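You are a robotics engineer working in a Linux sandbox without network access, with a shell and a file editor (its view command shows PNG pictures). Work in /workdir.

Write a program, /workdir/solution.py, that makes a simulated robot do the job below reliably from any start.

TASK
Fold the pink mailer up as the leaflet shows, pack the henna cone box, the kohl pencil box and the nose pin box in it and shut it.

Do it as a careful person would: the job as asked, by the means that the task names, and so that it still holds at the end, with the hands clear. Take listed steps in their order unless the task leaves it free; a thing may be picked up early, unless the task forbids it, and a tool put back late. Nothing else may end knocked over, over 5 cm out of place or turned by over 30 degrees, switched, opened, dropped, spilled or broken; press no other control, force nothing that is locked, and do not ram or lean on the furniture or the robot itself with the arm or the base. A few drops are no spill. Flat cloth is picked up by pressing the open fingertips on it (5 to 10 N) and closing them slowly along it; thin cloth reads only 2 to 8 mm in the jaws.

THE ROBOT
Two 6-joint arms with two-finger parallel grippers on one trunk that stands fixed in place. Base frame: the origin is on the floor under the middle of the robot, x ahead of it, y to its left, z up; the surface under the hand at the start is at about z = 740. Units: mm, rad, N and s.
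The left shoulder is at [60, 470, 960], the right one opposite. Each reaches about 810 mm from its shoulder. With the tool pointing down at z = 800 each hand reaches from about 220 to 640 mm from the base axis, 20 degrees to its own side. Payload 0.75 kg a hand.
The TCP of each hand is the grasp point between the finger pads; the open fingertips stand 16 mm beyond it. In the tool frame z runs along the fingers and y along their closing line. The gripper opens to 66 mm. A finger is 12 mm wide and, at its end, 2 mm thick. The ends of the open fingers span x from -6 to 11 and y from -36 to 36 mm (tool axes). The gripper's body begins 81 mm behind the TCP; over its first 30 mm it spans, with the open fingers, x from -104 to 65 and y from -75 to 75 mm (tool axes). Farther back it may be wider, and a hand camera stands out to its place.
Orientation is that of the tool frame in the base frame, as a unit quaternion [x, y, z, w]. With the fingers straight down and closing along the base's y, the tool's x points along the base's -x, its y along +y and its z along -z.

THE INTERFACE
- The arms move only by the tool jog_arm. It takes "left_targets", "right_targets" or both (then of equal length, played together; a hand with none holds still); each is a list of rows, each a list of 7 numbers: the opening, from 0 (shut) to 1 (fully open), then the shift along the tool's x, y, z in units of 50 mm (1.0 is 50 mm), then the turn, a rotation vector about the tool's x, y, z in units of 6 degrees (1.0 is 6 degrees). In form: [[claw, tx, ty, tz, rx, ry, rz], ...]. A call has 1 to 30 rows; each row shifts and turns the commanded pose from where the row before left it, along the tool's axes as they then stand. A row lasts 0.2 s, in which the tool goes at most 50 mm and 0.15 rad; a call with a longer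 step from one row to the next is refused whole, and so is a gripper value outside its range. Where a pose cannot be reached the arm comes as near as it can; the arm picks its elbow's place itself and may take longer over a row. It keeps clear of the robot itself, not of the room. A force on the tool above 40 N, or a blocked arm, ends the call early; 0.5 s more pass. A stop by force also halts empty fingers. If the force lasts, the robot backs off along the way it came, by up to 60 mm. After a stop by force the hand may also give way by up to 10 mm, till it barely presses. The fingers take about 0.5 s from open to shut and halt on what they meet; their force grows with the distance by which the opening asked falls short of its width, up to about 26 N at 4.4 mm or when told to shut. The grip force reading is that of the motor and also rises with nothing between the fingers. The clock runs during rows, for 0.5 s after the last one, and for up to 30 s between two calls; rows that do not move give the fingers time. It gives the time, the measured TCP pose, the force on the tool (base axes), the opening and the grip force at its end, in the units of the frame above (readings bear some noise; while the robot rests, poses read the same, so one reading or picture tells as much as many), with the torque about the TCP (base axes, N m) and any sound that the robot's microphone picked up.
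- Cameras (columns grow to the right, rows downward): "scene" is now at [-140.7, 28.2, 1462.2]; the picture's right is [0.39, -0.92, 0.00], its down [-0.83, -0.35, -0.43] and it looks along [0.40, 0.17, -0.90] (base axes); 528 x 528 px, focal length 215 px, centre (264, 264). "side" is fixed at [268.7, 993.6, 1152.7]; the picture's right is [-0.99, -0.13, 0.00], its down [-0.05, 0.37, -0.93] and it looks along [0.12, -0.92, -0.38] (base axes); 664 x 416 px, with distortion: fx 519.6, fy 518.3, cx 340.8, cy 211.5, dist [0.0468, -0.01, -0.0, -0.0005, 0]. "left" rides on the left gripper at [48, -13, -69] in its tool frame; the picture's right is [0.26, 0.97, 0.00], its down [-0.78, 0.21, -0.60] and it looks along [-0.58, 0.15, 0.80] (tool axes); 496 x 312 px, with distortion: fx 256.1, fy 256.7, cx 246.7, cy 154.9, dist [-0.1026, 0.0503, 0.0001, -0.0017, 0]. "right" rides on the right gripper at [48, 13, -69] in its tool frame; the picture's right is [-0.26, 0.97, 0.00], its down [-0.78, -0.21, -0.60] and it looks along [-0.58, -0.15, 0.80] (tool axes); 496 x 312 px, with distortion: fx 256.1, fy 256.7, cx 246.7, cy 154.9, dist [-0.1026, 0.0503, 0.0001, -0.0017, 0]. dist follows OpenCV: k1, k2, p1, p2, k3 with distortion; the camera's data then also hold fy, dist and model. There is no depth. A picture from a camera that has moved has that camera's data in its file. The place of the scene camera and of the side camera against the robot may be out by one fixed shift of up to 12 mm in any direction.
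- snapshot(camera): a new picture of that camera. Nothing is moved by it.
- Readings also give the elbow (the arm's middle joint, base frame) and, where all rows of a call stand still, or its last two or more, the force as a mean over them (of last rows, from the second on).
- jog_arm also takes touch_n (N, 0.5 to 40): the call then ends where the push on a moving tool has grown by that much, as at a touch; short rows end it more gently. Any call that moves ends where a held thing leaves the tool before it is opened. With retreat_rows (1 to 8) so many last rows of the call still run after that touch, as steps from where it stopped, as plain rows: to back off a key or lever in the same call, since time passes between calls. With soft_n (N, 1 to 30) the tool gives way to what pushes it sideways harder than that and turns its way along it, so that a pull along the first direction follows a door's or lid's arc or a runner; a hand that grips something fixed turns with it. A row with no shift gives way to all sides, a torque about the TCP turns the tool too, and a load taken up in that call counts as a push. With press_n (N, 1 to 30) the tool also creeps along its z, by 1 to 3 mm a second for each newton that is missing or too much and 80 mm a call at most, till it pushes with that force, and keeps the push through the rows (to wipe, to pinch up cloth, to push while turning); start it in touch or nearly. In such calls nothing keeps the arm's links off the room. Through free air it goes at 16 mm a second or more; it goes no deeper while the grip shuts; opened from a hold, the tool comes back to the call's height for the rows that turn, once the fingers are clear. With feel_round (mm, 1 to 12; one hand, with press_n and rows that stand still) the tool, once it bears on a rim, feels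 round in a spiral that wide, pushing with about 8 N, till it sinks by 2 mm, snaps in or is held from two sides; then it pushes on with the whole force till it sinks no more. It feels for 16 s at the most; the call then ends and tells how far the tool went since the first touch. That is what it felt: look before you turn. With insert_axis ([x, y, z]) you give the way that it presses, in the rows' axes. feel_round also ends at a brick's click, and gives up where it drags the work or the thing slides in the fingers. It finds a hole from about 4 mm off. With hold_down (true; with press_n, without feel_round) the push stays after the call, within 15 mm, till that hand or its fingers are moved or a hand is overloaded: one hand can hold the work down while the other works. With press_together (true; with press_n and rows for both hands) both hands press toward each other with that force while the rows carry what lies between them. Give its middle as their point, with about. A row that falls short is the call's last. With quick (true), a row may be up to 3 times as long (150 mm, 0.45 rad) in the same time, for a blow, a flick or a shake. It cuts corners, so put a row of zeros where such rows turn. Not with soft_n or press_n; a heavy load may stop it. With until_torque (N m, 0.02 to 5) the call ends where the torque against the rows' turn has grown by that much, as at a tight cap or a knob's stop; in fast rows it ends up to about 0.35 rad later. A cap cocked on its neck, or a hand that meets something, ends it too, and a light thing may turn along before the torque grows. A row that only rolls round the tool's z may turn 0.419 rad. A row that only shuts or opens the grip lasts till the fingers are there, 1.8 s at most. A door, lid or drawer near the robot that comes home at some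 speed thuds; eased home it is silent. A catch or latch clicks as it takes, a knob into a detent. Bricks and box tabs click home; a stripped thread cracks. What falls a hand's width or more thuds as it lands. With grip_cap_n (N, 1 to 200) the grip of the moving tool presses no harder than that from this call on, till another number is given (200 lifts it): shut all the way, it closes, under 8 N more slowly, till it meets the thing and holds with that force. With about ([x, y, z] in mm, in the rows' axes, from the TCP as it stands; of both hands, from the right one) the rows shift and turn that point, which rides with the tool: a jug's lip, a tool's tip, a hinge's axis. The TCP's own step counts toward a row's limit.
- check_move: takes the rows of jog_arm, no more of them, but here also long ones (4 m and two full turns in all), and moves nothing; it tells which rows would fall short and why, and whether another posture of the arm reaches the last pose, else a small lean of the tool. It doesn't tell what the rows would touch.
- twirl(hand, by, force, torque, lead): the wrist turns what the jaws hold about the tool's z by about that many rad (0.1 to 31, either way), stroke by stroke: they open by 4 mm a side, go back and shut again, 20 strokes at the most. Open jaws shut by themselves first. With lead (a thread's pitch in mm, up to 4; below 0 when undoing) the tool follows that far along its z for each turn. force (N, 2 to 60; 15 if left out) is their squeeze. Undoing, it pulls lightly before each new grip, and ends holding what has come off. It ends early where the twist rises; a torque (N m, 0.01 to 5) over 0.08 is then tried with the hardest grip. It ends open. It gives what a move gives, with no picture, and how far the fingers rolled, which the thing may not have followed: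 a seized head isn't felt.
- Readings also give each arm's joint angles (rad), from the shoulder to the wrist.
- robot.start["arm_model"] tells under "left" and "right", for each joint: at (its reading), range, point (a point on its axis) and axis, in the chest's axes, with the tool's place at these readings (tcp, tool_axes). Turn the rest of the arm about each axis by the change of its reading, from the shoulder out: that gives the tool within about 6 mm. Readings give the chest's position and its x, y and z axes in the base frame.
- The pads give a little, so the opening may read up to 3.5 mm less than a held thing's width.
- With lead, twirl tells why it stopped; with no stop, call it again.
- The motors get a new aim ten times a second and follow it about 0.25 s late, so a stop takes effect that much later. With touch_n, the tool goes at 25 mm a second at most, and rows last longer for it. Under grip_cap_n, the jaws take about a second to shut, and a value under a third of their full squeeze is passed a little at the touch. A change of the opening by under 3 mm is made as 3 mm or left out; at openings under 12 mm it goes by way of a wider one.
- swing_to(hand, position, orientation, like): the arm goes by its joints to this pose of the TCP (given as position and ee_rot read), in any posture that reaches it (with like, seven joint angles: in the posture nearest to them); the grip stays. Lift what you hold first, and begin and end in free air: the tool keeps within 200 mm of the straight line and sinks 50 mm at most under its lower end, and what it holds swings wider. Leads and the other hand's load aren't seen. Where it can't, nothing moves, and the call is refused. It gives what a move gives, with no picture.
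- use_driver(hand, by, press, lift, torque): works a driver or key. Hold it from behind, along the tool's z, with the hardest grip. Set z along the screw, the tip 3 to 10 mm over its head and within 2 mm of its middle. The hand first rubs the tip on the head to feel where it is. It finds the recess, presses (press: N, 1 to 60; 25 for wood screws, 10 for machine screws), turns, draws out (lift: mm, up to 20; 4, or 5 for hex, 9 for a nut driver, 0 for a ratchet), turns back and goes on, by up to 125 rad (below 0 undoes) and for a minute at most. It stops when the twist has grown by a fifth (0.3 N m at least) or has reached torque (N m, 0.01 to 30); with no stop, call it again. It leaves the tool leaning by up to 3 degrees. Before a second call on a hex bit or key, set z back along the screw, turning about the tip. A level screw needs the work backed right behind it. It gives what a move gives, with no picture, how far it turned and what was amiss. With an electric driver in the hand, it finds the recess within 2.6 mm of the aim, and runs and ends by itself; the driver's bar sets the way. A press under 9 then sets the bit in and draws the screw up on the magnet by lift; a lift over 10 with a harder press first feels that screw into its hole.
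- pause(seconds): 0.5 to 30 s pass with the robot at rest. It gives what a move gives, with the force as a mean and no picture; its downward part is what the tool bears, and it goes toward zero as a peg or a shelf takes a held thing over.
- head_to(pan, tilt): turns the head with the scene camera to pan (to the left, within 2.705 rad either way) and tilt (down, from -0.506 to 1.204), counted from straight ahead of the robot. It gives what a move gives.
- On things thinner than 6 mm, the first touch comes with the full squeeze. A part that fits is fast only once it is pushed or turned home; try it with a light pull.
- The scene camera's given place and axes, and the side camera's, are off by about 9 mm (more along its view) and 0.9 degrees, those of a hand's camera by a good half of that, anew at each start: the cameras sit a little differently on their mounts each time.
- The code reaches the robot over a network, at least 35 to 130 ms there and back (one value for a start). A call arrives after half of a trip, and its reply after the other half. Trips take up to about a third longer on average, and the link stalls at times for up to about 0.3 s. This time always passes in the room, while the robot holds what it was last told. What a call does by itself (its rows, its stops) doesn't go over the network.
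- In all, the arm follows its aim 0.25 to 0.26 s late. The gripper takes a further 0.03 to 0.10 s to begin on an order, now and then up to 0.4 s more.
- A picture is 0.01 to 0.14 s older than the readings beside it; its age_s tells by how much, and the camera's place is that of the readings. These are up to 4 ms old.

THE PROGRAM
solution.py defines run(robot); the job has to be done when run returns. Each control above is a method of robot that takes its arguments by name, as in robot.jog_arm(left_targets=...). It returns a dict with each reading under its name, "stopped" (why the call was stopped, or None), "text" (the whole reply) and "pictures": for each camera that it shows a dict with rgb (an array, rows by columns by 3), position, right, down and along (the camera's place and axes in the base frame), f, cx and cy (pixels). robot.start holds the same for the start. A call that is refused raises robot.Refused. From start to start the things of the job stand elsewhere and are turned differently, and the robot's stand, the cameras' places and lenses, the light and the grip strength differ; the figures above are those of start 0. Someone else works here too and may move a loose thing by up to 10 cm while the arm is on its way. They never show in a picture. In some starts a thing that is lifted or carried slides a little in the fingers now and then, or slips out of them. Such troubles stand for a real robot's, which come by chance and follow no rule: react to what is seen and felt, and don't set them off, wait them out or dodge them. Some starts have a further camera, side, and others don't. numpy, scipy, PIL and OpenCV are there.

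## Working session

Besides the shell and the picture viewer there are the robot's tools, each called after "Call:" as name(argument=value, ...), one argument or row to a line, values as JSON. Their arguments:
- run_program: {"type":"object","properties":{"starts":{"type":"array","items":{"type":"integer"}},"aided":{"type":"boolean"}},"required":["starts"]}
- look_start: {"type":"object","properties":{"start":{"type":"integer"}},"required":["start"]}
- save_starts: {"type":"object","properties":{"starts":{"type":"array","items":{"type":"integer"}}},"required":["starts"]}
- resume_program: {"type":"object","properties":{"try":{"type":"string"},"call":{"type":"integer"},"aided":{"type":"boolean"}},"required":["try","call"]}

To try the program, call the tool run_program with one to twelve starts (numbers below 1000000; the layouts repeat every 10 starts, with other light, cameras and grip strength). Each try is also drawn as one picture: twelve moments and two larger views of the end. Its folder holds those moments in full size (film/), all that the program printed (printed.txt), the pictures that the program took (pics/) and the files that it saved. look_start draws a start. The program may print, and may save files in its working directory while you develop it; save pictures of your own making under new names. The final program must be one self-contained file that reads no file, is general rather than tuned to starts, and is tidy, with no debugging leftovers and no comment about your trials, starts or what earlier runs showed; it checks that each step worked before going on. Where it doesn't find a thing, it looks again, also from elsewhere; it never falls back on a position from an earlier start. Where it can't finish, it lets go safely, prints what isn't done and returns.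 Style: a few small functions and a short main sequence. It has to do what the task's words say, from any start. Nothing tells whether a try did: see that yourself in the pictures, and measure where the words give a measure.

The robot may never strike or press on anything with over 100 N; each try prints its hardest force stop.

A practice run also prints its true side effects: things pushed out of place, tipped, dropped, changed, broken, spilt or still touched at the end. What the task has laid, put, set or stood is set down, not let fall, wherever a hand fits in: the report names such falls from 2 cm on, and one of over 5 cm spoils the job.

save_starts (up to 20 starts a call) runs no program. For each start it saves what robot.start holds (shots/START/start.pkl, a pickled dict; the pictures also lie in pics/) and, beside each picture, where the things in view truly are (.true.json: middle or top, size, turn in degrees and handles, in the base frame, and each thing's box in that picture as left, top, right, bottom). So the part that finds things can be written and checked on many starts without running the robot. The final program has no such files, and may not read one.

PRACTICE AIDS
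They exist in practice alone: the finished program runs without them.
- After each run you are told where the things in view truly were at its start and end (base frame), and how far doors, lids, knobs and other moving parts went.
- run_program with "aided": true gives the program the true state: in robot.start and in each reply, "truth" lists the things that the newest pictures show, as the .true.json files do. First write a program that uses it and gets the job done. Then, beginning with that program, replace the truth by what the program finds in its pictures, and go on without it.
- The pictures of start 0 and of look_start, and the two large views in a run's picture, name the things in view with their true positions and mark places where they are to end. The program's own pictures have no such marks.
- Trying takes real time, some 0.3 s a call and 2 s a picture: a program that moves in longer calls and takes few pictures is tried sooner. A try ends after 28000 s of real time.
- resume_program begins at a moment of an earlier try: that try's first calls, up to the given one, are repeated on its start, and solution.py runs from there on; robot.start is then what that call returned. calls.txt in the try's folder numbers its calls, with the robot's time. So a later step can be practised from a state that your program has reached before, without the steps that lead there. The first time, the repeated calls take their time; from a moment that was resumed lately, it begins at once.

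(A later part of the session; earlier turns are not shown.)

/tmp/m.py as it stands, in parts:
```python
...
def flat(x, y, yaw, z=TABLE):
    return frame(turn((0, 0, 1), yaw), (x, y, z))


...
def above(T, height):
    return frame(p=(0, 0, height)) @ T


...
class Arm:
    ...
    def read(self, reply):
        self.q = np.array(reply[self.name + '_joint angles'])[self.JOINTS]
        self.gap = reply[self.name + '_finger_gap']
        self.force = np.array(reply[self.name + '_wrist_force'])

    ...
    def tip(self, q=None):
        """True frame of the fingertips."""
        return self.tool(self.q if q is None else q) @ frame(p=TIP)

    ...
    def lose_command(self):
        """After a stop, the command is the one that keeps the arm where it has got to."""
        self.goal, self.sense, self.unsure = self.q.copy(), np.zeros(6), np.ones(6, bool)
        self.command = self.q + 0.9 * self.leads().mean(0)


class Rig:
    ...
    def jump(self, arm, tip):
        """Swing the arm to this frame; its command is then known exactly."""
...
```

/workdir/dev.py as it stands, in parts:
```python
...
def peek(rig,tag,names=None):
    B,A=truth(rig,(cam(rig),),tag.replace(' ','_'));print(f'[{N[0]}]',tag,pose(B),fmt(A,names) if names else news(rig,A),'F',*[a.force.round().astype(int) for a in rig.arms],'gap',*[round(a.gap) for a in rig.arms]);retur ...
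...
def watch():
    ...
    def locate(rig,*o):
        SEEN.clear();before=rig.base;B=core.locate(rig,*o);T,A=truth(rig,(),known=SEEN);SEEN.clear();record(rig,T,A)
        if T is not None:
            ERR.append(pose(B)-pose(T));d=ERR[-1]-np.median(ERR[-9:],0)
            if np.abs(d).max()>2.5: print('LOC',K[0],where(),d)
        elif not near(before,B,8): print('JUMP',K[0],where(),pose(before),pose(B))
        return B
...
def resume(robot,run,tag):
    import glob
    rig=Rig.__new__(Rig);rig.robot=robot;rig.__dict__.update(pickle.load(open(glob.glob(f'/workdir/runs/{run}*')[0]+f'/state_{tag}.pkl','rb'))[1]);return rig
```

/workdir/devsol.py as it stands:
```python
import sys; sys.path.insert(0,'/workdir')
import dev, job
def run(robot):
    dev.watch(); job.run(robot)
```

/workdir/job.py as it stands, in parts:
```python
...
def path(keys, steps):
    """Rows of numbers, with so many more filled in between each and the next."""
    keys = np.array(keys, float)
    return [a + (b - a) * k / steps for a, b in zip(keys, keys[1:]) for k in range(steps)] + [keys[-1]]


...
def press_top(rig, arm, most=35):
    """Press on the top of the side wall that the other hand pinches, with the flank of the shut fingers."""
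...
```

View /tmp/a.png

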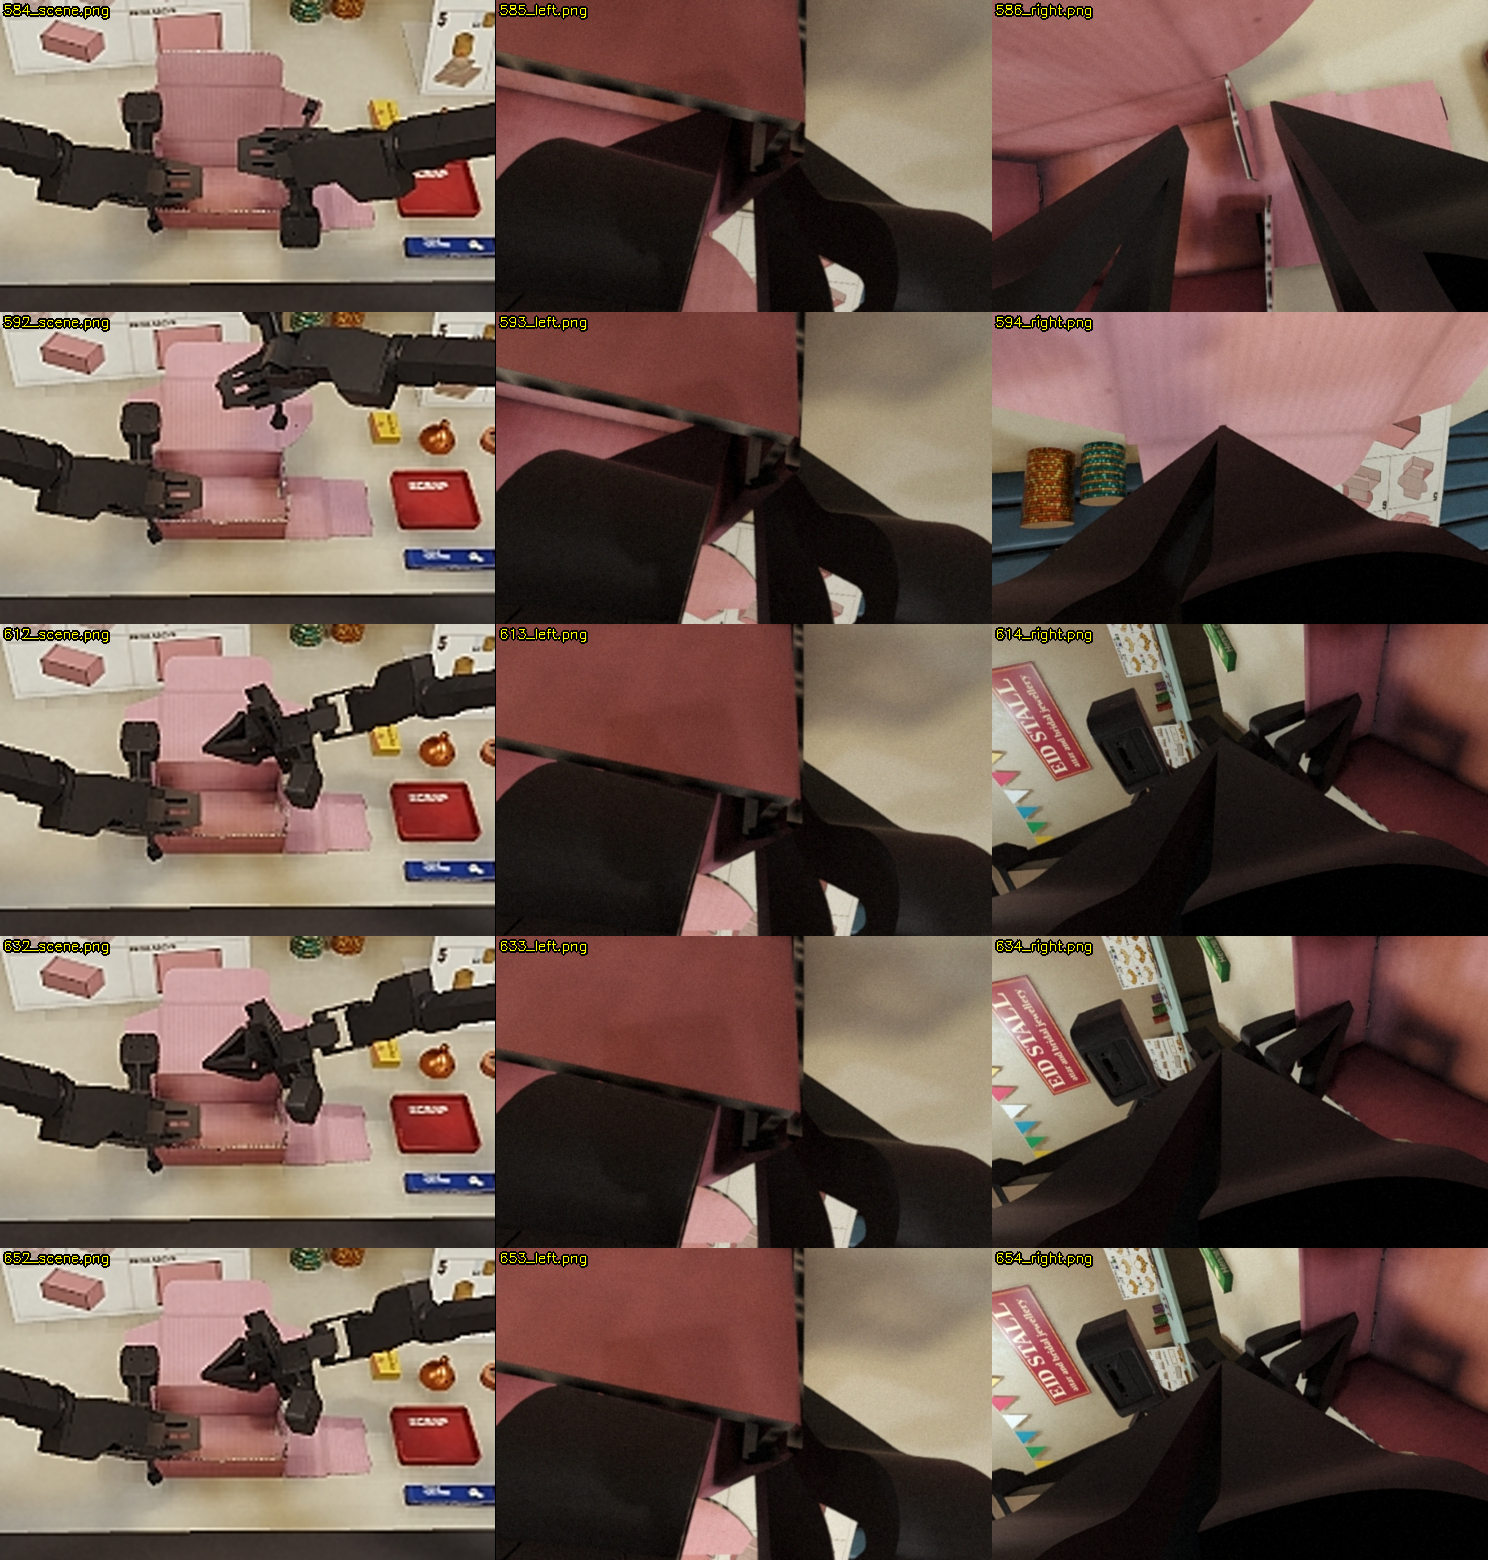

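```bash
cd /workdir && cp devsol.py solution.py; ls runs/093* runs/091* | head -30
```

```text
runs/091_start73:
calls.txt
film
film.png
log.txt
pics
printed.txt
s001_==_get_ready_side.jpg
s002_==_lay_out_side.jpg
solution.py
state_get_ready.pkl
state_lay_out.pkl
trace.txt
view001.pkl
view002.pkl
view003.pkl
view004.pkl
view005.pkl
view006.pkl
view007.pkl
view008.pkl
view009.pkl
view010.pkl

runs/093_start73:
calls.txt
film
film.png
log.txt
pics
```

Call:
run_program(
  starts=[80,87],
  aided=true,
)

```text
start 80: the program ran to its end; ended at 2035 s after 1188 calls; force stops 0; side effects: none; picture: runs/095_start80/film.png
truly, at the start (base frame, mm): pink mailer middle [354.0, 168.0, 741.0], turned -71.0 degrees; henna cone box middle [319.0, 473.0, 749.0], turned 151.0 degrees; pink mailer inside top [357.0, 169.0, 743.0], turned -71.0 degrees; kohl pencil box middle [429.0, -138.0, 748.0], turned -61.0 degrees; nose pin box middle [543.0, -104.0, 749.0], turned -55.0 degrees; pink mailer left back ear middle [397.0, 309.0, 741.0], turned to 0.0 degrees (shut 90.0, open 0.0); pink mailer left wall top middle [301.0, 324.0, 741.0], turned to 0.0 degrees (shut 90.0, open 0.0); pink mailer left outer wall middle [312.0, 291.0, 741.0], turned to -0.0 degrees (shut 90.0, open 0.0); pink mailer left inner wall middle [290.0, 357.0, 741.0], turned to 0.0 degrees (shut 90.0, open 0.0); pink mailer left lid wing middle [484.0, 328.0, 741.0], turned to 0.0 degrees (shut 90.0, open 0.0); pink mailer back wall middle [437.0, 196.0, 741.0], turned to -0.0 degrees (shut 90.0, open 0.0); pink mailer left front ear middle [233.0, 254.0, 741.0], turned to -0.0 degrees (shut 90.0, open 0.0); pink mailer lid middle [519.0, 224.0, 741.0], turned to -0.0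 degrees (shut 90.0, open 0.0); pink mailer right front ear middle [310.0, 27.0, 741.0], turned to -0.0 degrees (shut 90.0, open 0.0); pink mailer right inner wall middle [417.0, -21.0, 741.0], turned to 0.0 degrees (shut 90.0, open 0.0); pink mailer right wall top middle [406.0, 12.0, 741.0], turned to 0.0 degrees (shut 90.0, open 0.0)
truly, at the end (base frame, mm): pink mailer left wall top middle [361.0, 115.0, 804.0], turned to 91.8 degrees (shut 90.0, open 0.0); scrap tray middle [373.0, -320.0, 751.0], turned -90.0 degrees; pink mailer right wall top middle [363.0, -76.0, 804.0], turned to 93.1 degrees (shut 90.0, open 0.0); pink mailer left outer wall middle [361.0, 118.0, 773.0], turned to 89.6 degrees (shut 90.0, open 0.0); pink mailer left lid wing middle [362.0, 107.0, 779.0], turned to 89.0 degrees (shut 90.0, open 0.0); pink mailer left inner wall middle [361.0, 111.0, 773.0], turned to 87.6 degrees (shut 90.0, open 0.0); pink mailer right outer wall middle [363.0, -79.0, 773.0], turned to 89.6 degrees (shut 90.0, open 0.0); pink mailer right lid wing middle [364.0, -67.0, 779.0], turned to 90.4 degrees (shut 90.0, open 0.0); pink mailer right inner wall middle [363.0, -72.0, 773.0], turned to 86.3 degrees (shut 90.0, open 0.0); pierced copper dome middle [493.0, -350.0, 769.0], turned 90.0 degrees; pink mailer lid middle [362.0, 19.0, 802.0], turned to 91.4 degrees (shut 90.0, open 0.0); pink mailer front wall middle [305.0, 19.0, 773.0], turned to 89.3 degrees (shut 90.0, open 0.0); pink mailer tuck flap middle [308.0, 19.0, 772.0], turned to 88.2 degrees (shut 90.0, open 0.0); clay guard ring middle [493.0, -450.0, 749.0], turned 90.0 degrees; pink mailer back wall middle [418.0, 20.0, 773.0], turned to 91.0 degrees (shut 90.0, open 0.0); incense burner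 middle [373.0, -550.0, 771.0], turned -90.0 degrees
truly, parts that move: pink mailer left back ear turns from 90 (shut) to 0 (open) degrees: 0 at the start, 0 to 155 on the way, 89.5 at the end; pink mailer left wall top turns from 90 (shut) to 0 (open) degrees: 0 at the start, 0 to 94.2 on the way, 91.8 at the end; pink mailer left outer wall turns from 90 (shut) to 0 (open) degrees: -0 at the start, -0 to 92.6 on the way, 89.6 at the end; pink mailer left inner wall turns from 90 (shut) to 0 (open) degrees: 0 at the start, 0 to 134.6 on the way, 87.6 at the end; pink mailer left lid wing turns from 90 (shut) to 0 (open) degrees: 0 at the start, 0 to 155.8 on the way, 89 at the end; pink mailer back wall turns from 90 (shut) to 0 (open) degrees: -0 at the start, -0 to 91.1 on the way, 91 at the end; pink mailer left front ear turns from 90 (shut) to 0 (open) degrees: -0 at the start, -14.9 to 145.1 on the way, 89.5 at the end; pink mailer lid turns from 90 (shut) to 0 (open) degrees: -0 at the start, -96 to 91.5 on the way, 91.4 at the end
The mailer is folded, packed and shut.

start 87: the program ran to its end; ended at 2164 s after 1314 calls; force stops 0; side effects: none; picture: runs/095_start87/film.png
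truly, at the start (base frame, mm): pink mailer middle [291.0, 118.0, 741.0], turned -97.0 degrees; henna cone box middle [363.0, 471.0, 749.0], turned -127.0 degrees; pink mailer inside top [295.0, 117.0, 743.0], turned -97.0 degrees; kohl pencil box middle [346.0, -159.0, 748.0], turned -115.0 degrees; nose pin box middle [580.0, -182.0, 749.0], turned -66.0 degrees; pink mailer right back ear middle [363.0, -12.0, 741.0], turned to 0.0 degrees (shut 90.0, open 0.0); pink mailer right wall top middle [271.0, -46.0, 741.0], turned to 0.0 degrees (shut 90.0, open 0.0); pink mailer right outer wall middle [275.0, -11.0, 741.0], turned to -0.0 degrees (shut 90.0, open 0.0); pink mailer right inner wall middle [267.0, -80.0, 741.0], turned to 0.0 degrees (shut 90.0, open 0.0); pink mailer right lid wing middle [451.0, -13.0, 741.0], turned to 0.0 degrees (shut 90.0, open 0.0); pink mailer back wall middle [379.0, 107.0, 741.0], turned to -0.0 degrees (shut 90.0, open 0.0); pink mailer right front ear middle [191.0, 9.0, 741.0], turned to -0.0 degrees (shut 90.0, open 0.0); pink mailer left outer wall middle [307.0, 247.0, 741.0], turned to -0.0 degrees (shut 90.0, open 0.0); pink mailer left back ear middle [392.0, 226.0, 741.0], turned to 0.0 degrees (shut 90.0, open 0.0); pink mailer lid middle [464.0, 97.0, 741.0], turned to -0.0 degrees (shut 90.0, open 0.0); pink mailer left wall top middle [311.0, 281.0, 741.0], turned to 0.0 degrees (shut 90.0, open 0.0)
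truly, at the end (base frame, mm): pink mailer left wall top middle [356.0, 113.0, 804.0], turned to 91.2 degrees (shut 90.0, open 0.0); scrap tray middle [373.0, -320.0, 751.0], turned -90.0 degrees; pink mailer right wall top middle [357.0, -77.0, 804.0], turned to 94.9 degrees (shut 90.0, open 0.0); pink mailer left outer wall middle [356.0, 116.0, 773.0], turned to 89.6 degrees (shut 90.0, open 0.0); pink mailer left lid wing middle [357.0, 105.0, 779.0], turned to 89.3 degrees (shut 90.0, open 0.0); pink mailer right outer wall middle [357.0, -81.0, 773.0], turned to 89.6 degrees (shut 90.0, open 0.0); pink mailer left inner wall middle [356.0, 109.0, 773.0], turned to 88.1 degrees (shut 90.0, open 0.0); pink mailer right lid wing middle [358.0, -70.0, 779.0], turned to 88.6 degrees (shut 90.0, open 0.0); pink mailer right inner wall middle [357.0, -74.0, 773.0], turned to 85.5 degrees (shut 90.0, open 0.0); pierced copper dome middle [493.0, -350.0, 769.0], turned 90.0 degrees; pink mailer lid middle [357.0, 18.0, 802.0], turned to 91.3 degrees (shut 90.0, open 0.0); pink mailer front wall middle [300.0, 17.0, 773.0], turned to 89.3 degrees (shut 90.0, open 0.0); pink mailer tuck flap middle [303.0, 17.0, 772.0], turned to 88.3 degrees (shut 90.0, open 0.0); clay guard ring middle [493.0, -450.0, 749.0], turned 90.0 degrees; pink mailer back wall middle [412.0, 18.0, 773.0], turned to 91.1 degrees (shut 90.0, open 0.0); incense burner middle [373.0, -550.0, 771.0], turned -90.0 degrees
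truly, parts that move: pink mailer right back ear turns from 90 (shut) to 0 (open) degrees: 0 at the start, 0 to 157.1 on the way, 89.5 at the end; pink mailer right wall top turns from 90 (shut) to 0 (open) degrees: 0 at the start, -3.5 to 95 on the way, 94.9 at the end; pink mailer right outer wall turns from 90 (shut) to 0 (open) degrees: -0 at the start, -0 to 90.5 on the way, 89.6 at the end; pink mailer right inner wall turns from 90 (shut) to 0 (open) degrees: 0 at the start, 0 to 134.7 on the way, 85.5 at the end; pink mailer right lid wing turns from 90 (shut) to 0 (open) degrees: 0 at the start, -0.3 to 155.8 on the way, 88.6 at the end; pink mailer back wall turns from 90 (shut) to 0 (open) degrees: -0 at the start, -0 to 91.1 on the way, 91.1 at the end; pink mailer right front ear turns from 90 (shut) to 0 (open) degrees: -0 at the start, -14.2 to 144.4 on the way, 89.5 at the end; pink mailer left outer wall turns from 90 (shut) to 0 (open) degrees: -0 at the start, -0.1 to 91.6 on the way, 89.6 at the end
The mailer is folded, packed and shut.
```

```bash
cd /workdir && cp sol_094.py solution.py; grep -E "close_side|press_top|bend_lid|let_go" runs/095_start87/trace.txt | head -75 | cut -c1-170; grep -n -E "press|closed|presser" runs/095_start87/log.txt | cut -c1-200; cat runs/093_start73/solution.py | head -30
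```

```text
987.3 fold_walls.close_side:694 l -37 278 219 F3,-2,0 g66 | 24 -95 42 F-1,-2,19 g2 |   
991.7 fold_walls.close_side:695 l -12 179 124 F0,-1,2 g66 | 24 -95 41 F-1,-2,18 g2 |   
992.7 fold_walls.close_side:696 l -12 176 80 F0,-1,1 g66 | 24 -95 41 F-2,-2,18 g2 |   
994.3 fold_walls.close_side:697 l -13 159 81 F-2,4,2 g66 | 24 -95 41 F-1,-1,18 g2 |   
995.7 fold_walls.close_side:697 l -11 142 85 F-2,4,0 g66 | 24 -95 41 F-1,-2,18 g2 |   
997.3 fold_walls.close_side:697 l -12 122 81 F-3,4,2 g66 | 24 -95 41 F-2,-1,19 g2 |   
998.9 fold_walls.close_side:697 l -11 101 74 F-2,2,2 g66 | 24 -95 41 F-1,-2,18 g2 |   
1000.0 fold_walls.close_side:697 l -11 89 72 F-1,3,2 g58 | 24 -95 41 F-1,-2,17 g2 |   
1001.2 fold_walls.close_side:697 l -11 82 67 F-2,4,3 g50 | 24 -95 41 F-1,-2,18 g2 |   
1002.2 fold_walls.close_side:697 l -11 80 63 F-1,4,2 g47 | 24 -95 41 F-0,-2,19 g2 |   
1003.4 fold_walls.close_side:697 l -11 80 61 F-0,5,3 g44 | 24 -95 41 F-1,-2,19 g2 |   
1004.4 fold_walls.close_side:697 l -9 80 56 F-2,6,4 g44 | 24 -95 41 F0,-2,18 g2 |   
1005.3 fold_walls.close_side:697 l -10 80 50 F-1,7,5 g42 | 24 -95 41 F-2,-2,19 g2 |   
1006.3 fold_walls.close_side:697 l -10 82 45 F-2,9,6 g37 | 24 -95 42 F-2,-1,21 g2 |   
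1007.3 fold_walls.close_side:697 l -10 83 38 F-1,9,5 g34 | 24 -95 42 F-1,-2,19 g2 |   
1008.6 fold_walls.close_side:697 l -12 83 36 F-0,1,1 g30 | 25 -97 42 F-3,-2,6 g2 | STOP stopped in row 1 (left hand): the held thing left the tool; the comman  
1010.4 fold_walls.close_side:697 r -12 83 36 F0,1,0 g30 | 25 -97 42 F1,-1,16 g2 |   
1011.2 fold_walls.close_side:697 l -12 82 36 F2,-2,2 g30 | 25 -97 42 F0,-1,17 g2 |   
1012.6 fold_walls.close_side:697 l -11 86 34 F-3,7,8 g23 | 25 -97 42 F0,-2,18 g2 |   
1014.8 fold_walls.close_side:697 l -11 89 33 F1,-2,1 g18 | 26 -97 42 F-1,-1,5 g2 | STOP stopped in row 2 (left hand): the held thing left the tool; the comman  
1016.5 fold_walls.close_side:697 r -11 89 33 F0,-1,-1 g18 | 26 -97 42 F0,-0,16 g2 |   
1017.5 fold_walls.close_side:697 l -12 90 30 F-1,1,5 g18 | 26 -97 42 F2,-1,16 g2 |   
1019.2 fold_walls.close_side:697 l -13 92 30 F4,-10,-5 g12 | 26 -97 42 F1,0,16 g2 |   
1020.8 fold_walls.close_side:698 l -13 94 29 F2,-5,-5 g8 | 26 -97 42 F1,1,16 g2 |   
1022.9 fold_walls.let_go:402 r -12 96 29 F3,-4,-3 g8 | 26 -96 42 F-1,-2,-2 g2 |   
1024.2 fold_walls.let_go:403 r -12 96 29 F2,-3,-3 g8 | 28 -94 45 F0,1,-2 g30 |   
1026.6 fold_walls.let_go:404 r -12 96 29 F1,-4,-3 g8 | 27 -94 113 F1,0,-2 g30 |   
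1028.1 fold_walls.bend_lid_back:713 r -13 96 29 F2,-5,-3 g8 | 25 -94 114 F-0,1,-3 g0 |   
1033.5 fold_walls.bend_lid_back:714 r -13 96 29 F1,-3,-3 g8 | 18 -44 153 F-0,0,-2 g0 |   
1039.1 fold_walls.bend_lid_back:715 r -11 97 29 F3,-4,-1 g8 | 147 -44 54 F0,1,4 g0 |   
1047.4 fold_walls.bend_lid_back:717 r -11 97 30 F2,-4,-3 g8 | 99 -42 144 F4,5,-2 g0 |   
1049.0 latch_side.press_top:723 r -14 96 30 F3,-3,-3 g8 | 94 -46 145 F4,4,-1 g0 |   
1051.6 latch_side.press_top:724 l -15 98 28 F1,0,17 g8 | 94 -46 145 F4,5,-2 g0 |   
1058.2 latch_side.press_top:729 r -16 98 28 F0,1,16 g8 | -17 -1 147 F1,2,1 g0 |   
1062.4 latch_side.press_top:729 r -16 98 28 F-1,0,18 g8 | 14 23 150 F1,2,2 g0 |   
1065.6 latch_side.press_top:730 r -16 98 28 F-0,-0,17 g8 | 14 108 78 F-3,-5,1 g0 |   
1066.3 latch_side.press_top:730 r -16 98 28 F-0,1,17 g8 | 16 110 80 F-4,-5,2 g0 |   
1067.1 latch_side.press_top:730 r -16 98 28 F-0,1,18 g8 | 14 110 79 F0,1,1 g0 |   
1068.5 latch_side.press_top:731 r -16 98 28 F0,2,18 g8 | 14 110 72 F-5,-6,5 g0 |   
1069.5 latch_side.press_top:732 l -16 98 23 F3,-2,13 g9 | 13 111 72 F-4,-6,5 g0 |   
1072.7 latch_side.press_top:735 r -16 98 23 F3,-1,13 g9 | 14 111 72 F4,8,21 g0 |   
1074.0 latch_side.press_top:735 r -17 98 23 F3,-1,15 g9 | 14 110 71 F3,7,27 g0 |   
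1075.2 latch_side.press_top:735 r -17 99 22 F3,-1,13 g9 | 14 110 71 F4,7,30 g0 |   
1076.4 latch_side.press_top:735 r -16 99 22 F2,-0,12 g9 | 14 110 71 F4,6,35 g0 |   
1082.0 latch_side.press_top:738 r -17 97 23 F1,-0,16 g9 | 12 107 70 F1,-0,0 g0 |   
1083.6 latch_side.press_top:740 r -17 97 23 F1,1,15 g9 | 11 108 78 F2,3,-3 g0 |   
1085.8 latch_side.press_top:741 r -17 98 23 F0,0,15 g9 | 13 23 147 F3,4,-4 g0 |   
1086.8 latch_side.press_top:742 l -18 97 23 F1,-2,14 g8 | 14 23 147 F4,4,-2 g0 |   
1088.1 latch_side.press_top:723 r -14 96 23 F0,-2,14 g8 | 18 22 147 F4,4,-2 g0 |   
1088.9 latch_side.press_top:724 l -14 96 23 F-0,-2,14 g8 | 18 22 147 F4,3,-2 g0 |   
1089.7 latch_side.press_top:729 r -14 96 23 F1,-1,16 g8 | 14 21 147 F3,4,-3 g0 |   
1093.0 latch_side.press_top:730 r -14 96 23 F1,-2,15 g8 | 13 106 79 F-3,-4,2 g0 |   
1093.8 latch_side.press_top:730 r -14 96 23 F1,-1,14 g8 | 15 107 78 F-3,-5,2 g0 |   
1094.6 latch_side.press_top:730 r -14 96 23 F1,-2,15 g8 | 15 106 77 F2,2,1 g0 |   
1096.2 latch_side.press_top:731 r -14 96 23 F1,-0,14 g8 | 13 108 70 F-4,-6,4 g0 |   
1097.2 latch_side.press_top:732 l -14 97 22 F1,-1,13 g9 | 13 108 70 F-4,-4,4 g0 |   
1100.3 latch_side.press_top:735 r -14 97 22 F4,-2,12 g9 | 13 108 70 F4,7,21 g0 |   
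1101.7 latch_side.press_top:735 r -14 97 22 F4,-4,11 g9 | 13 108 71 F6,12,26 g0 |   
1102.9 latch_side.press_top:735 r -14 97 22 F2,-0,12 g9 | 13 108 70 F4,7,32 g0 |  CLICK 
1107.9 latch_side.press_top:738 r -14 96 22 F-0,-0,14 g9 | 12 106 71 F2,3,-2 g0 |   
1109.6 latch_side.press_top:740 r -14 97 22 F-0,-1,14 g9 | 12 106 81 F4,4,-3 g0 |   
1111.8 latch_side.press_top:741 r -14 97 22 F1,-2,13 g9 | 13 20 149 F3,4,-3 g0 |   
1112.7 latch_side.press_top:742 l -14 97 22 F2,-3,16 g8 | 12 20 149 F3,4,-3 g0 |   
1216.0 fold_walls.close_side:694 r -14 97 22 F0,-0,15 g8 | 1 -117 150 F-0,1,-3 g66 |   
1219.4 fold_walls.close_side:695 r -14 97 22 F2,1,17 g8 | -12 -179 123 F3,4,-1 g66 |   
1220.3 fold_walls.close_side:696 r -14 97 22 F0,-0,14 g8 | -12 -179 81 F1,1,2 g66 |   
1221.9 fold_walls.close_side:697 r -14 97 22 F0,-0,13 g8 | -11 -160 83 F-2,-4,2 g66 |   
1223.3 fold_walls.close_side:697 r -14 97 22 F1,0,15 g8 | -10 -143 86 F-2,-4,-0 g66 |   
1224.9 fold_walls.close_side:697 r -14 97 22 F0,0,14 g8 | -11 -123 79 F-1,-4,2 g66 |   
1226.5 fold_walls.close_side:697 r -14 97 22 F-0,-0,14 g8 | -10 -100 76 F-2,-3,2 g66 |   
1227.7 fold_walls.close_side:697 r -14 97 22 F-0,0,14 g8 | -11 -91 71 F-2,-4,2 g58 |   
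1228.8 fold_walls.close_side:697 r -14 97 22 F0,-0,13 g8 | -12 -82 67 F-1,-3,3 g51 |   
1229.8 fold_walls.close_side:697 r -14 97 22 F-0,-0,13 g8 | -11 -79 64 F-2,-5,3 g48 |   
1230.8 fold_walls.close_side:697 r -14 97 22 F0,-1,17 g8 | -12 -79 61 F-1,-5,3 g45 |   
1231.8 fold_walls.close_side:697 r -14 97 22 F-0,-0,18 g8 | -11 -80 54 F-2,-5,3 g42 |   
70:[17] closed [363.    4.1  -0.7] Li=122 Lfe=90 Lo=90 Lt=58 front=84 F [ 2 -5 -5] [ 1  1 16] gap 8 2
73:[19] press39 False [363.4   8.6  -0.9] Lt=75 Li=105 back=83 lid=-58 F [ 1  0 16] [1 0 0] gap 9 0
74:presser [ 11.7 107.   69.7] [-17.5  97.   22.9] 97.9
75:[20] press34 True [363.2   8.6  -0.5] Lt=80 Li=100 back=85 F [ 0  0 14] [ 2  3 -2] gap 9 0
76:presser [ 11.6 105.7  70.7] [-14.2  96.4  22.2] 95.9
86:[23] closed [365.6  12.    0.3] Ri=122 Ro=90 Rt=58 F [ 0  2 18] [0 1 0] gap 8 8
87:[24] press34 True [365.3   9.3  -0.2] Rt=82 Ri=99 back=89 F [ 2 -4 -2] [ 1  0 15] gap 0 9
88:presser [  12.5 -105.5   68.1] [-13.7 -99.6  23.8] -97.8
89:[25] press39 True [362.1  18.   -1.2] Lt=94 Li=86 front=89 F [ 3 -2 13] [ 0  2 -2] gap 9 0
90:presser [ 14.2 105.3  68.7] [-12.   98.6  30.6] 97.9
91:[26] press39 True [360.9  19.   -0.7] Rt=94 Ri=86 F [ 0  0 -2] [ 3  3 13] gap 0 9
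92:presser [  11.3 -103.9   67.6] [-14.7 -95.3  29.7] -95.5
import sys; sys.path.insert(0,'/workdir')
import dev, job, pickle, glob
from job import *
def run(robot):
    dev.watch()
    rig=Rig.__new__(Rig);rig.robot=robot
    rig.__dict__.update(pickle.load(open('/workdir/runs/091_start73/state_lay_out.pkl','rb'))[1])
    for f in sorted(glob.glob('/workdir/runs/087_start53/view*.pkl'))[::-1]:
        v=pickle.load(open(f,'rb'))
        if 'square_up' in v['tag']: break
    rig.angles=dict(v['prior']);rig.base=flat(338,16,0)
    for arm in rig.arms: rig.jump(arm,above(parked(arm),20))
    park(rig);job.locate(rig);arm=rig.right
    bad=True
    for k,mode in enumerate('BCBCBCBCBCBC'):
        if k%3==0 or bad: square_up(rig)
        at=lambda:carry(np.linalg.inv(rig.base), arm.tip()[:3, 3])
        want=arm.pinned = rig.base @ sideways(arm, 92.5, 69)
        rig.swing({arm: rig.base @ sideways(arm, 125, 110)})
        if mode=='B':
            rig.move({arm: [above(arm.pinned, 25), above(arm.pinned, 7)]}, pace=8, exact=True);h=at()
            tip = above(arm.pinned, 4)
            rig.move({arm: [tip, arm.pressing(tip, (0, 0, -26))]}, pace=3, free=False, loaded=True)
        else:
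            h=[]
            for _ in range(3):
                rig.move({arm: [above(arm.pinned, 30), above(arm.pinned, 9)]}, pace=8, free=False);h+=[at()]
                miss=(above(want,9)-arm.tip())[:3,3]
                if abs(miss[1])<0.6 and abs(miss[2])<1.5 or _==2: break
                arm.pinned=frame(p=miss)@arm.pinned
```

```bash
cd /workdir && grep -E "pack_box|put_in|take:|set_down|look_at" runs/095_start80/trace.txt | awk '$1>1500' | head -42 | cut -c1-250; grep -n -E "^box|^grip" runs/095_start80/log.txt | tail -16 | cut -c1-200
```

```text
1522.5 pack.pack_box:211 lr -38 262 221 F5,-2,0 g30 | -23 -277 220 F4,4,-0 g66 |   
1524.6 find_box.look_at:37 l -37 264 220 F4,-3,-0 g66 | -26 -276 220 F4,3,-0 g66 |   
1525.4 find_box.look_at:38 r -37 264 220 F4,-4,1 g66 | -26 -276 220 F4,3,-0 g66 |   
1528.1 find_box.look_at:39 l -93 443 171 F4,-1,-0 g66 | -26 -276 220 F4,3,-0 g66 |   
1530.1 put_in.take:90 l -40 450 110 F-4,0,0 g66 | -26 -276 220 F4,3,1 g66 |   
1531.5 put_in.take:91 l -44 452 36 F1,0,2 g66 | -26 -276 220 F2,2,1 g66 |   
1532.4 put_in.take:91 l -51 451 31 F4,-0,-2 g66 | -26 -276 220 F3,4,0 g66 |   
1533.4 put_in.take:91 l -46 447 34 F-1,0,-3 g66 | -26 -276 220 F3,3,-0 g66 |   
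1534.6 put_in.take:93 l -46 447 34 F0,1,-3 g66 | -26 -276 220 F4,3,0 g66 |   
1536.7 put_in.take:94 l -46 450 6 F-1,0,2 g66 | -26 -276 220 F4,2,0 g66 |   
1539.7 put_in.take:95 l -46 450 5 F-0,-1,0 g39 | -26 -276 220 F4,3,2 g66 |   
1542.1 put_in.take:98 l -41 449 108 F-1,-1,-3 g39 | -26 -276 220 F4,4,0 g66 |   
1544.9 pack_box.put_in:200 l -23 236 108 F-3,2,0 g39 | -26 -276 220 F3,3,0 g66 |   
1548.0 pack_box.put_in:201 l -14 1 104 F-4,6,-0 g39 | -26 -276 220 F3,2,0 g66 |   
1550.4 pack_box.put_in:203 l -5 -3 77 F-3,3,1 g39 | -26 -277 220 F4,3,1 g66 |   
1551.3 pack_box.put_in:203 l 1 -2 86 F5,-7,-1 g39 | -26 -277 220 F4,3,1 g66 |   
1552.1 pack_box.put_in:203 l -1 2 80 F-4,6,-1 g39 | -26 -277 220 F3,3,0 g66 |   
1554.3 put_in.set_down:106 l -5 2 15 F1,-1,1 g39 | -26 -277 220 F4,3,-0 g66 |   
1555.2 put_in.set_down:106 l -3 2 12 F-4,6,1 g39 | -26 -277 220 F4,3,-0 g66 |   
1556.1 put_in.set_down:106 l -2 0 18 F-1,-0,-3 g39 | -26 -277 220 F3,3,1 g66 |   
1558.7 put_in.set_down:107 l -5 3 9 F-3,6,10 g39 | -26 -277 220 F4,3,1 g66 |   
1560.1 put_in.set_down:109 l -6 5 3 F0,2,2 g48 | -26 -277 220 F5,2,0 g66 |   
1563.0 put_in.set_down:110 l -3 -0 112 F-0,1,-2 g48 | -26 -277 220 F4,3,1 g66 |   
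1566.4 pack.pack_box:211 lr -35 261 219 F4,-3,0 g48 | -26 -277 220 F4,4,1 g66 |   
1568.5 find_box.look_at:37 l -33 264 219 F3,-3,1 g66 | -25 -276 220 F4,2,0 g66 |   
1569.3 find_box.look_at:38 r -33 264 219 F4,-4,1 g66 | -25 -276 220 F4,4,1 g66 |   
1572.0 find_box.look_at:39 l -30 41 171 F-4,6,-2 g66 | -25 -276 220 F3,3,-0 g66 |   
1574.9 pack.pack_box:211 lr -34 262 221 F5,-4,1 g66 | -25 -276 220 F4,3,0 g66 |   
1577.0 find_box.look_at:37 r -35 262 221 F4,-3,1 g66 | -25 -276 220 F4,2,1 g66 |   
1577.8 find_box.look_at:38 l -34 263 221 F3,-3,0 g66 | -25 -276 220 F4,3,1 g66 |   
1580.0 find_box.look_at:39 r -34 263 221 F3,-3,-1 g66 | 138 -306 170 F-5,-3,-1 g66 |   
1581.9 put_in.take:90 r -34 263 221 F3,-2,0 g66 | 188 -285 104 F-5,-3,-1 g66 |   
1583.3 put_in.take:91 r -34 263 221 F3,-3,0 g66 | 187 -286 32 F1,1,2 g66 |   
1584.2 put_in.take:91 r -34 263 221 F3,-3,-1 g66 | 187 -287 31 F-7,-2,1 g66 |   
1585.0 put_in.take:91 r -34 263 221 F2,-2,-0 g66 | 190 -282 35 F4,2,-1 g66 |   
1586.4 put_in.take:93 r -34 263 221 F3,-4,0 g66 | 191 -282 37 F-0,0,-2 g52 |   
1588.9 put_in.take:94 r -34 263 221 F2,-3,-0 g66 | 187 -285 4 F1,-0,1 g52 |   
1591.7 put_in.take:95 r -34 263 221 F3,-2,-0 g66 | 186 -286 1 F0,-0,4 g27 |   
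1594.2 put_in.take:98 r -34 263 221 F3,-3,1 g66 | 189 -284 110 F0,-0,-4 g27 |   
1597.2 pack_box.put_in:200 r -34 263 221 F3,-3,-0 g66 | -24 -236 107 F4,4,-2 g27 |   
1600.3 pack_box.put_in:201 r -34 263 221 F3,-2,-1 g66 | -12 -1 103 F-5,-9,-1 g27 |   
1602.7 pack_box.put_in:203 r -32 264 221 F3,-3,0 g66 | -1 -1 79 F-6,-8,0 g27 |   
13:box kohl  [ 426.2 -142.   117.5] err [-2.8 -4. ] -1 tilt 0
15:grip 27.2 [ 0.  0. -1.]
17:box kohl  [ 543.1 -265.1    0.4] err [-3.9 -3.1] -1 tilt 0
22:box nose  [ 539.7 -107.5  123.9] err [-3.3 -3.5] -1 tilt 0
26:box nose  [ 482.9 -118.7  124.5] err [-2.1 -2.7] -1 tilt 0
28:grip 44.2 [ 0.  0. -1.]
30:box nose  [ 274.2 -292.9   92.5] err [-0.8 -0.9] 2 tilt 0
104:box henna [320.1 469.6 150.5] err [ 1.1 -3.4] -1 tilt 0
106:grip 39.1 [ 0.  0. -1.]
108:box henna [353.1  32.9  92.5] err [-1.9  0.9] 3 tilt 0
110:box kohl  [ 545.8 -264.2    0.6] err [-1.2 -2.2] 0 tilt 0
112:grip 27.3 [ 0.  0. -1.]
114:box kohl  [362.5  14.9  92.1] err [ 2.5 -4.1] 2 tilt 0
116:box nose  [ 278.3 -291.3   92.9] err [3.3 0.7] 3 tilt 0
118:grip 44.5 [ 0.  0. -1.]
120:box nose  [360.5  16.6  84.8] err [ 0.5 -3.4] -4 tilt 0
```

```bash
cd /workdir && cat > solution.py <<'E'
import sys; sys.path.insert(0,'/workdir')
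import dev, job, pickle, glob
from job import *
def run(robot):
    dev.watch()
    rig=dev.resume(robot,'095_start87','left')
    rig.base=flat(355,15,0);rig.clicked=False
    for arm in rig.arms: arm.read(robot.start)
    L,R=rig.arms
    load=L.load.copy();L.lose_command();L.command=L.command+load;L.unsure[:]=False
    rig.jump(R,above(R.tip(),5));rig.reply=robot.start
    job.locate(rig);rig.peek('start',names='Lo Lt Li Lfe Lbe front back lid')
    print({k:(v['centre'],v.get('tilt')) for k,v in rig.T.items() if 'left' in k or k=='pink mailer'})
    for _ in range(2):
        press_top(rig,R,42);job.locate(rig);rig.peek('after',names='Lo Lt Li Lfe Lbe front back lid')
        if rig.clicked: break
E
```

```text
(no output)
```

Call:
resume_program(
  try="094_start87",
  call=578,
  aided=true,
)

```text
start 87: the program ran to its end; ended at 995 s after 51 calls; force stops 2, the hardest at 43 N; side effects: eid box left side is still touched; eid box left inner is still touched; eid box front is still touched; picture: runs/096_start87/film.png
truly, at the start (base frame, mm): pink mailer middle [291.0, 118.0, 741.0], turned -97.0 degrees; henna cone box middle [363.0, 471.0, 749.0], turned -127.0 degrees; pink mailer inside top [295.0, 117.0, 743.0], turned -97.0 degrees; kohl pencil box middle [346.0, -159.0, 748.0], turned -115.0 degrees; nose pin box middle [580.0, -182.0, 749.0], turned -66.0 degrees; pink mailer right back ear middle [363.0, -12.0, 741.0], turned to 0.0 degrees (shut 90.0, open 0.0); pink mailer right wall top middle [271.0, -46.0, 741.0], turned to 0.0 degrees (shut 90.0, open 0.0); pink mailer right outer wall middle [275.0, -11.0, 741.0], turned to -0.0 degrees (shut 90.0, open 0.0); pink mailer right inner wall middle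 [267.0, -80.0, 741.0], turned to 0.0 degrees (shut 90.0, open 0.0); pink mailer right lid wing middle [451.0, -13.0, 741.0], turned to 0.0 degrees (shut 90.0, open 0.0); pink mailer back wall middle [379.0, 107.0, 741.0], turned to -0.0 degrees (shut 90.0, open 0.0); pink mailer right front ear middle [191.0, 9.0, 741.0], turned to -0.0 degrees (shut 90.0, open 0.0); pink mailer left outer wall middle [307.0, 247.0, 741.0], turned to -0.0 degrees (shut 90.0, open 0.0); pink mailer left back ear middle [392.0, 226.0, 741.0], turned to 0.0 degrees (shut 90.0, open 0.0); pink mailer lid middle [464.0, 97.0, 741.0], turned to -0.0 degrees (shut 90.0, open 0.0); pink mailer left wall top middle [311.0, 281.0, 741.0], turned to 0.0 degrees (shut 90.0, open 0.0)
truly, at the end (base frame, mm): pink mailer middle [365.0, 14.0, 742.0], turned -90.0 degrees; henna cone box middle [363.0, 471.0, 749.0], turned -127.0 degrees; pink mailer inside top [369.0, 14.0, 743.0], turned -90.0 degrees; kohl pencil box middle [270.0, -324.0, 748.0], turned -91.0 degrees; nose pin box middle [522.0, -267.0, 749.0], turned 180.0 degrees; pink mailer left front ear middle [330.0, 109.0, 775.0], turned to 89.5 degrees (shut 90.0, open 0.0); pink mailer left inner wall middle [365.0, 106.0, 775.0], turned to 106.3 degrees (shut 90.0, open 0.0); pink mailer left outer wall middle [365.0, 112.0, 773.0], turned to 89.8 degrees (shut 90.0, open 0.0); pink mailer left wall top middle [365.0, 109.0, 806.0], turned to 73.9 degrees (shut 90.0, open 0.0); pink mailer left back ear middle [401.0, 109.0, 775.0], turned to 89.5 degrees (shut 90.0, open 0.0); pink mailer front wall middle [305.0, 14.0, 772.0], turned to 82.6 degrees (shut 90.0, open 0.0); pink mailer lid middle [480.0, 14.0, 828.0], turned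 to -56.9 degrees (shut 90.0, open 0.0); pink mailer back wall middle [426.0, 14.0, 773.0], turned to 82.6 degrees (shut 90.0, open 0.0); pink mailer left lid wing middle [480.0, 124.0, 828.0], turned to 0.2 degrees (shut 90.0, open 0.0); pink mailer right back ear middle [401.0, -82.0, 775.0], turned to 88.5 degrees (shut 90.0, open 0.0); pink mailer right front ear middle [330.0, -85.0, 775.0], turned to 81.3 degrees (shut 90.0, open 0.0)
truly, parts that move: pink mailer right back ear turns from 90 (shut) to 0 (open) degrees: 0 at the start, 0 to 153.5 on the way, 88.5 at the end; pink mailer right wall top turns from 90 (shut) to 0 (open) degrees: 0 at the start, 0 to 0.2 on the way, 0.1 at the end; pink mailer right outer wall turns from 90 (shut) to 0 (open) degrees: -0 at the start, -0 to -0 on the way, 0 at the end; pink mailer right inner wall turns from 90 (shut) to 0 (open) degrees: 0 at the start, 0 to 0 on the way, -0 at the end; pink mailer right lid wing turns from 90 (shut) to 0 (open) degrees: 0 at the start, 0 to 0.1 on the way, 0.1 at the end; pink mailer back wall turns from 90 (shut) to 0 (open) degrees: -0 at the start, -0 to 87.6 on the way, 82.6 at the end; pink mailer right front ear turns from 90 (shut) to 0 (open) degrees: -0 at the start, -10.6 to 144.9 on the way, 81.3 at the end; pink mailer left outer wall turns from 90 (shut) to 0 (open) degrees: -0 at the start, -0 to 93.1 on the way, 89.8 at the end
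{'pink mailer': ([365.0, 13.0, 741.0], 0), 'pink mailer left front ear': ([330.0, 109.0, 775.0], None), 'pink mailer left inner wall': ([365.0, 105.0, 776.0], None), 'pink mailer left outer wall': ([365.0, 112.0, 773.0], None), 'pink mailer left wall top': ([365.0, 108.0, 806.0], None), 'pink mailer left back ear': ([401.0, 108.0, 775.0], None), 'pink mailer left lid wing': ([480.0, 123.0, 828.0], None)}
```

```bash
cd /workdir && d=$(ls -d runs/096*); cat $d/log.txt | cut -c1-200; cut -c1-170 $d/trace.txt
```

```text
[1] start [364.5  13.4  -0.3] Lfe=90 Li=110 Lo=90 Lt=71 Lbe=90 front=82 lid=-57 back=82 F [ 2 -2 15] [ 0 -2  1] gap 8 0
[2] press47 False [365.3  13.5  -0.4] Lfe=90 Lt=72 Li=108 Lo=90 Lbe=90 front=82 back=83 lid=-57 Rfe=81 Rbe=88 F [ 1 -2 25] [ 0 -1  1] gap 9 0
presser [ 16.6 110.5  76.8] [-15.8  95.9  22.2] 95.6
[3] after [365.3  13.5  -0.4] Lfe=90 Li=109 Lo=90 Lt=71 Lbe=90 front=82 lid=-57 back=82 F [ 2 -3 24] [ 3  4 -2] gap 8 0
[4] press47 False [365.3  13.7   0.2] Lt=74 Li=106 F [ 4 -3 20] [0 2 3] gap 9 0
presser [ 17.5 105.6  72.1] [-16.5  95.6  21.8] 95.5
[5] after [365.3  13.8   0.1] Lfe=90 Li=106 Lo=90 Lt=74 Lbe=90 front=83 lid=-57 back=83 F [ 3 -3 18] [ 4  4 -3] gap 8 0
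941.4 press_top:723 r -16 96 22 F2,-3,16 g8 | 16 18 147 F-0,-0,1 g0 |   
942.6 press_top:724 l -16 96 23 F1,-2,21 g8 | 16 18 147 F0,-1,2 g0 |   
943.5 press_top:729 r -16 96 23 F1,-3,21 g8 | 19 21 153 F-1,-2,-2 g0 |   
946.9 press_top:730 r -16 96 23 F0,-2,19 g8 | 19 106 80 F-3,-4,2 g0 |   
947.7 press_top:730 r -16 96 23 F2,-2,22 g8 | 15 107 77 F4,4,-3 g0 |   
948.5 press_top:730 r -16 96 23 F2,-1,21 g8 | 14 107 79 F5,4,-3 g0 |   
950.8 press_top:731 r -16 96 23 F2,-1,20 g8 | 15 109 71 F-4,-7,5 g0 |   
951.8 press_top:732 l -16 96 23 F1,-0,20 g9 | 15 109 71 F-5,-5,4 g0 |   
955.0 press_top:735 r -16 96 23 F4,-5,15 g9 | 16 109 72 F3,7,20 g0 |   
956.4 press_top:735 r -16 96 23 F6,-3,16 g9 | 17 109 71 F2,6,28 g0 |   
957.8 press_top:735 r -16 96 23 F6,-4,16 g9 | 17 109 72 F2,8,31 g0 |   
958.9 press_top:735 r -16 96 23 F5,-3,17 g9 | 17 109 72 F4,11,35 g0 |   
959.9 press_top:735 r -16 96 22 F6,-4,16 g9 | 17 109 72 F3,11,38 g0 |   
960.9 press_top:735 r -16 96 22 F-2,0,4 g9 | 17 111 77 F-2,-1,2 g0 | STOP stopped in row 2 (right hand): the force on the tool passed its limit   
962.6 press_top:735 l -16 96 22 F1,-2,25 g9 | 17 111 77 F0,-1,1 g0 |   
964.3 press_top:740 r -16 96 22 F2,-3,24 g9 | 17 104 73 F4,4,-3 g0 |   
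966.5 press_top:741 r -16 96 22 F2,-2,24 g9 | 16 20 143 F4,3,-3 g0 |   
967.5 press_top:742 l -16 96 22 F2,-3,24 g8 | 16 19 142 F3,4,-2 g0 |   
968.8 press_top:723 r -16 96 22 F2,-4,23 g8 | 15 18 142 F4,4,-2 g0 |   
969.6 press_top:724 l -16 96 22 F2,-3,24 g8 | 15 18 142 F3,3,-4 g0 |   
970.4 press_top:729 r -16 96 22 F2,-4,24 g8 | 15 20 150 F-1,-1,-3 g0 |   
973.8 press_top:730 r -16 96 22 F2,-3,22 g8 | 15 104 78 F-4,-5,2 g0 |   
974.5 press_top:730 r -16 96 22 F2,-2,21 g8 | 14 108 80 F-2,-3,2 g0 |   
975.3 press_top:730 r -16 96 22 F1,-1,22 g8 | 14 106 78 F0,1,1 g0 |   
976.9 press_top:731 r -16 95 22 F2,-4,21 g8 | 16 106 72 F-4,-4,4 g0 |   
977.9 press_top:732 l -16 95 22 F1,-1,21 g9 | 16 106 72 F-4,-3,3 g0 |   
981.1 press_top:735 r -16 96 22 F5,-3,17 g9 | 16 106 70 F4,7,20 g0 |   
982.4 press_top:735 r -16 96 22 F5,-3,17 g9 | 17 105 70 F6,9,25 g0 |   
983.6 press_top:735 r -16 96 22 F5,-2,17 g9 | 17 105 70 F4,8,31 g0 |   
984.8 press_top:735 r -17 95 22 F4,-3,18 g9 | 17 105 70 F5,7,36 g0 |   
985.8 press_top:735 r -17 95 22 F5,-2,20 g9 | 17 105 70 F4,11,36 g0 |   
986.8 press_top:735 r -17 95 22 F-2,2,6 g9 | 17 106 72 F-1,-3,4 g0 | STOP stopped in row 2 (right hand): the force on the tool passed its limit   
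988.5 press_top:735 l -16 96 22 F4,-3,20 g9 | 17 106 72 F0,2,3 g0 |   
990.8 press_top:740 r -16 96 22 F3,-3,18 g9 | 14 105 78 F4,4,-3 g0 |   
993.0 press_top:741 r -16 96 22 F4,-2,20 g9 | 14 20 147 F5,4,-2 g0 |   
994.5 press_top:742 l -16 96 22 F3,-3,18 g8 | 14 20 147 F4,4,-3 g0 |   
```

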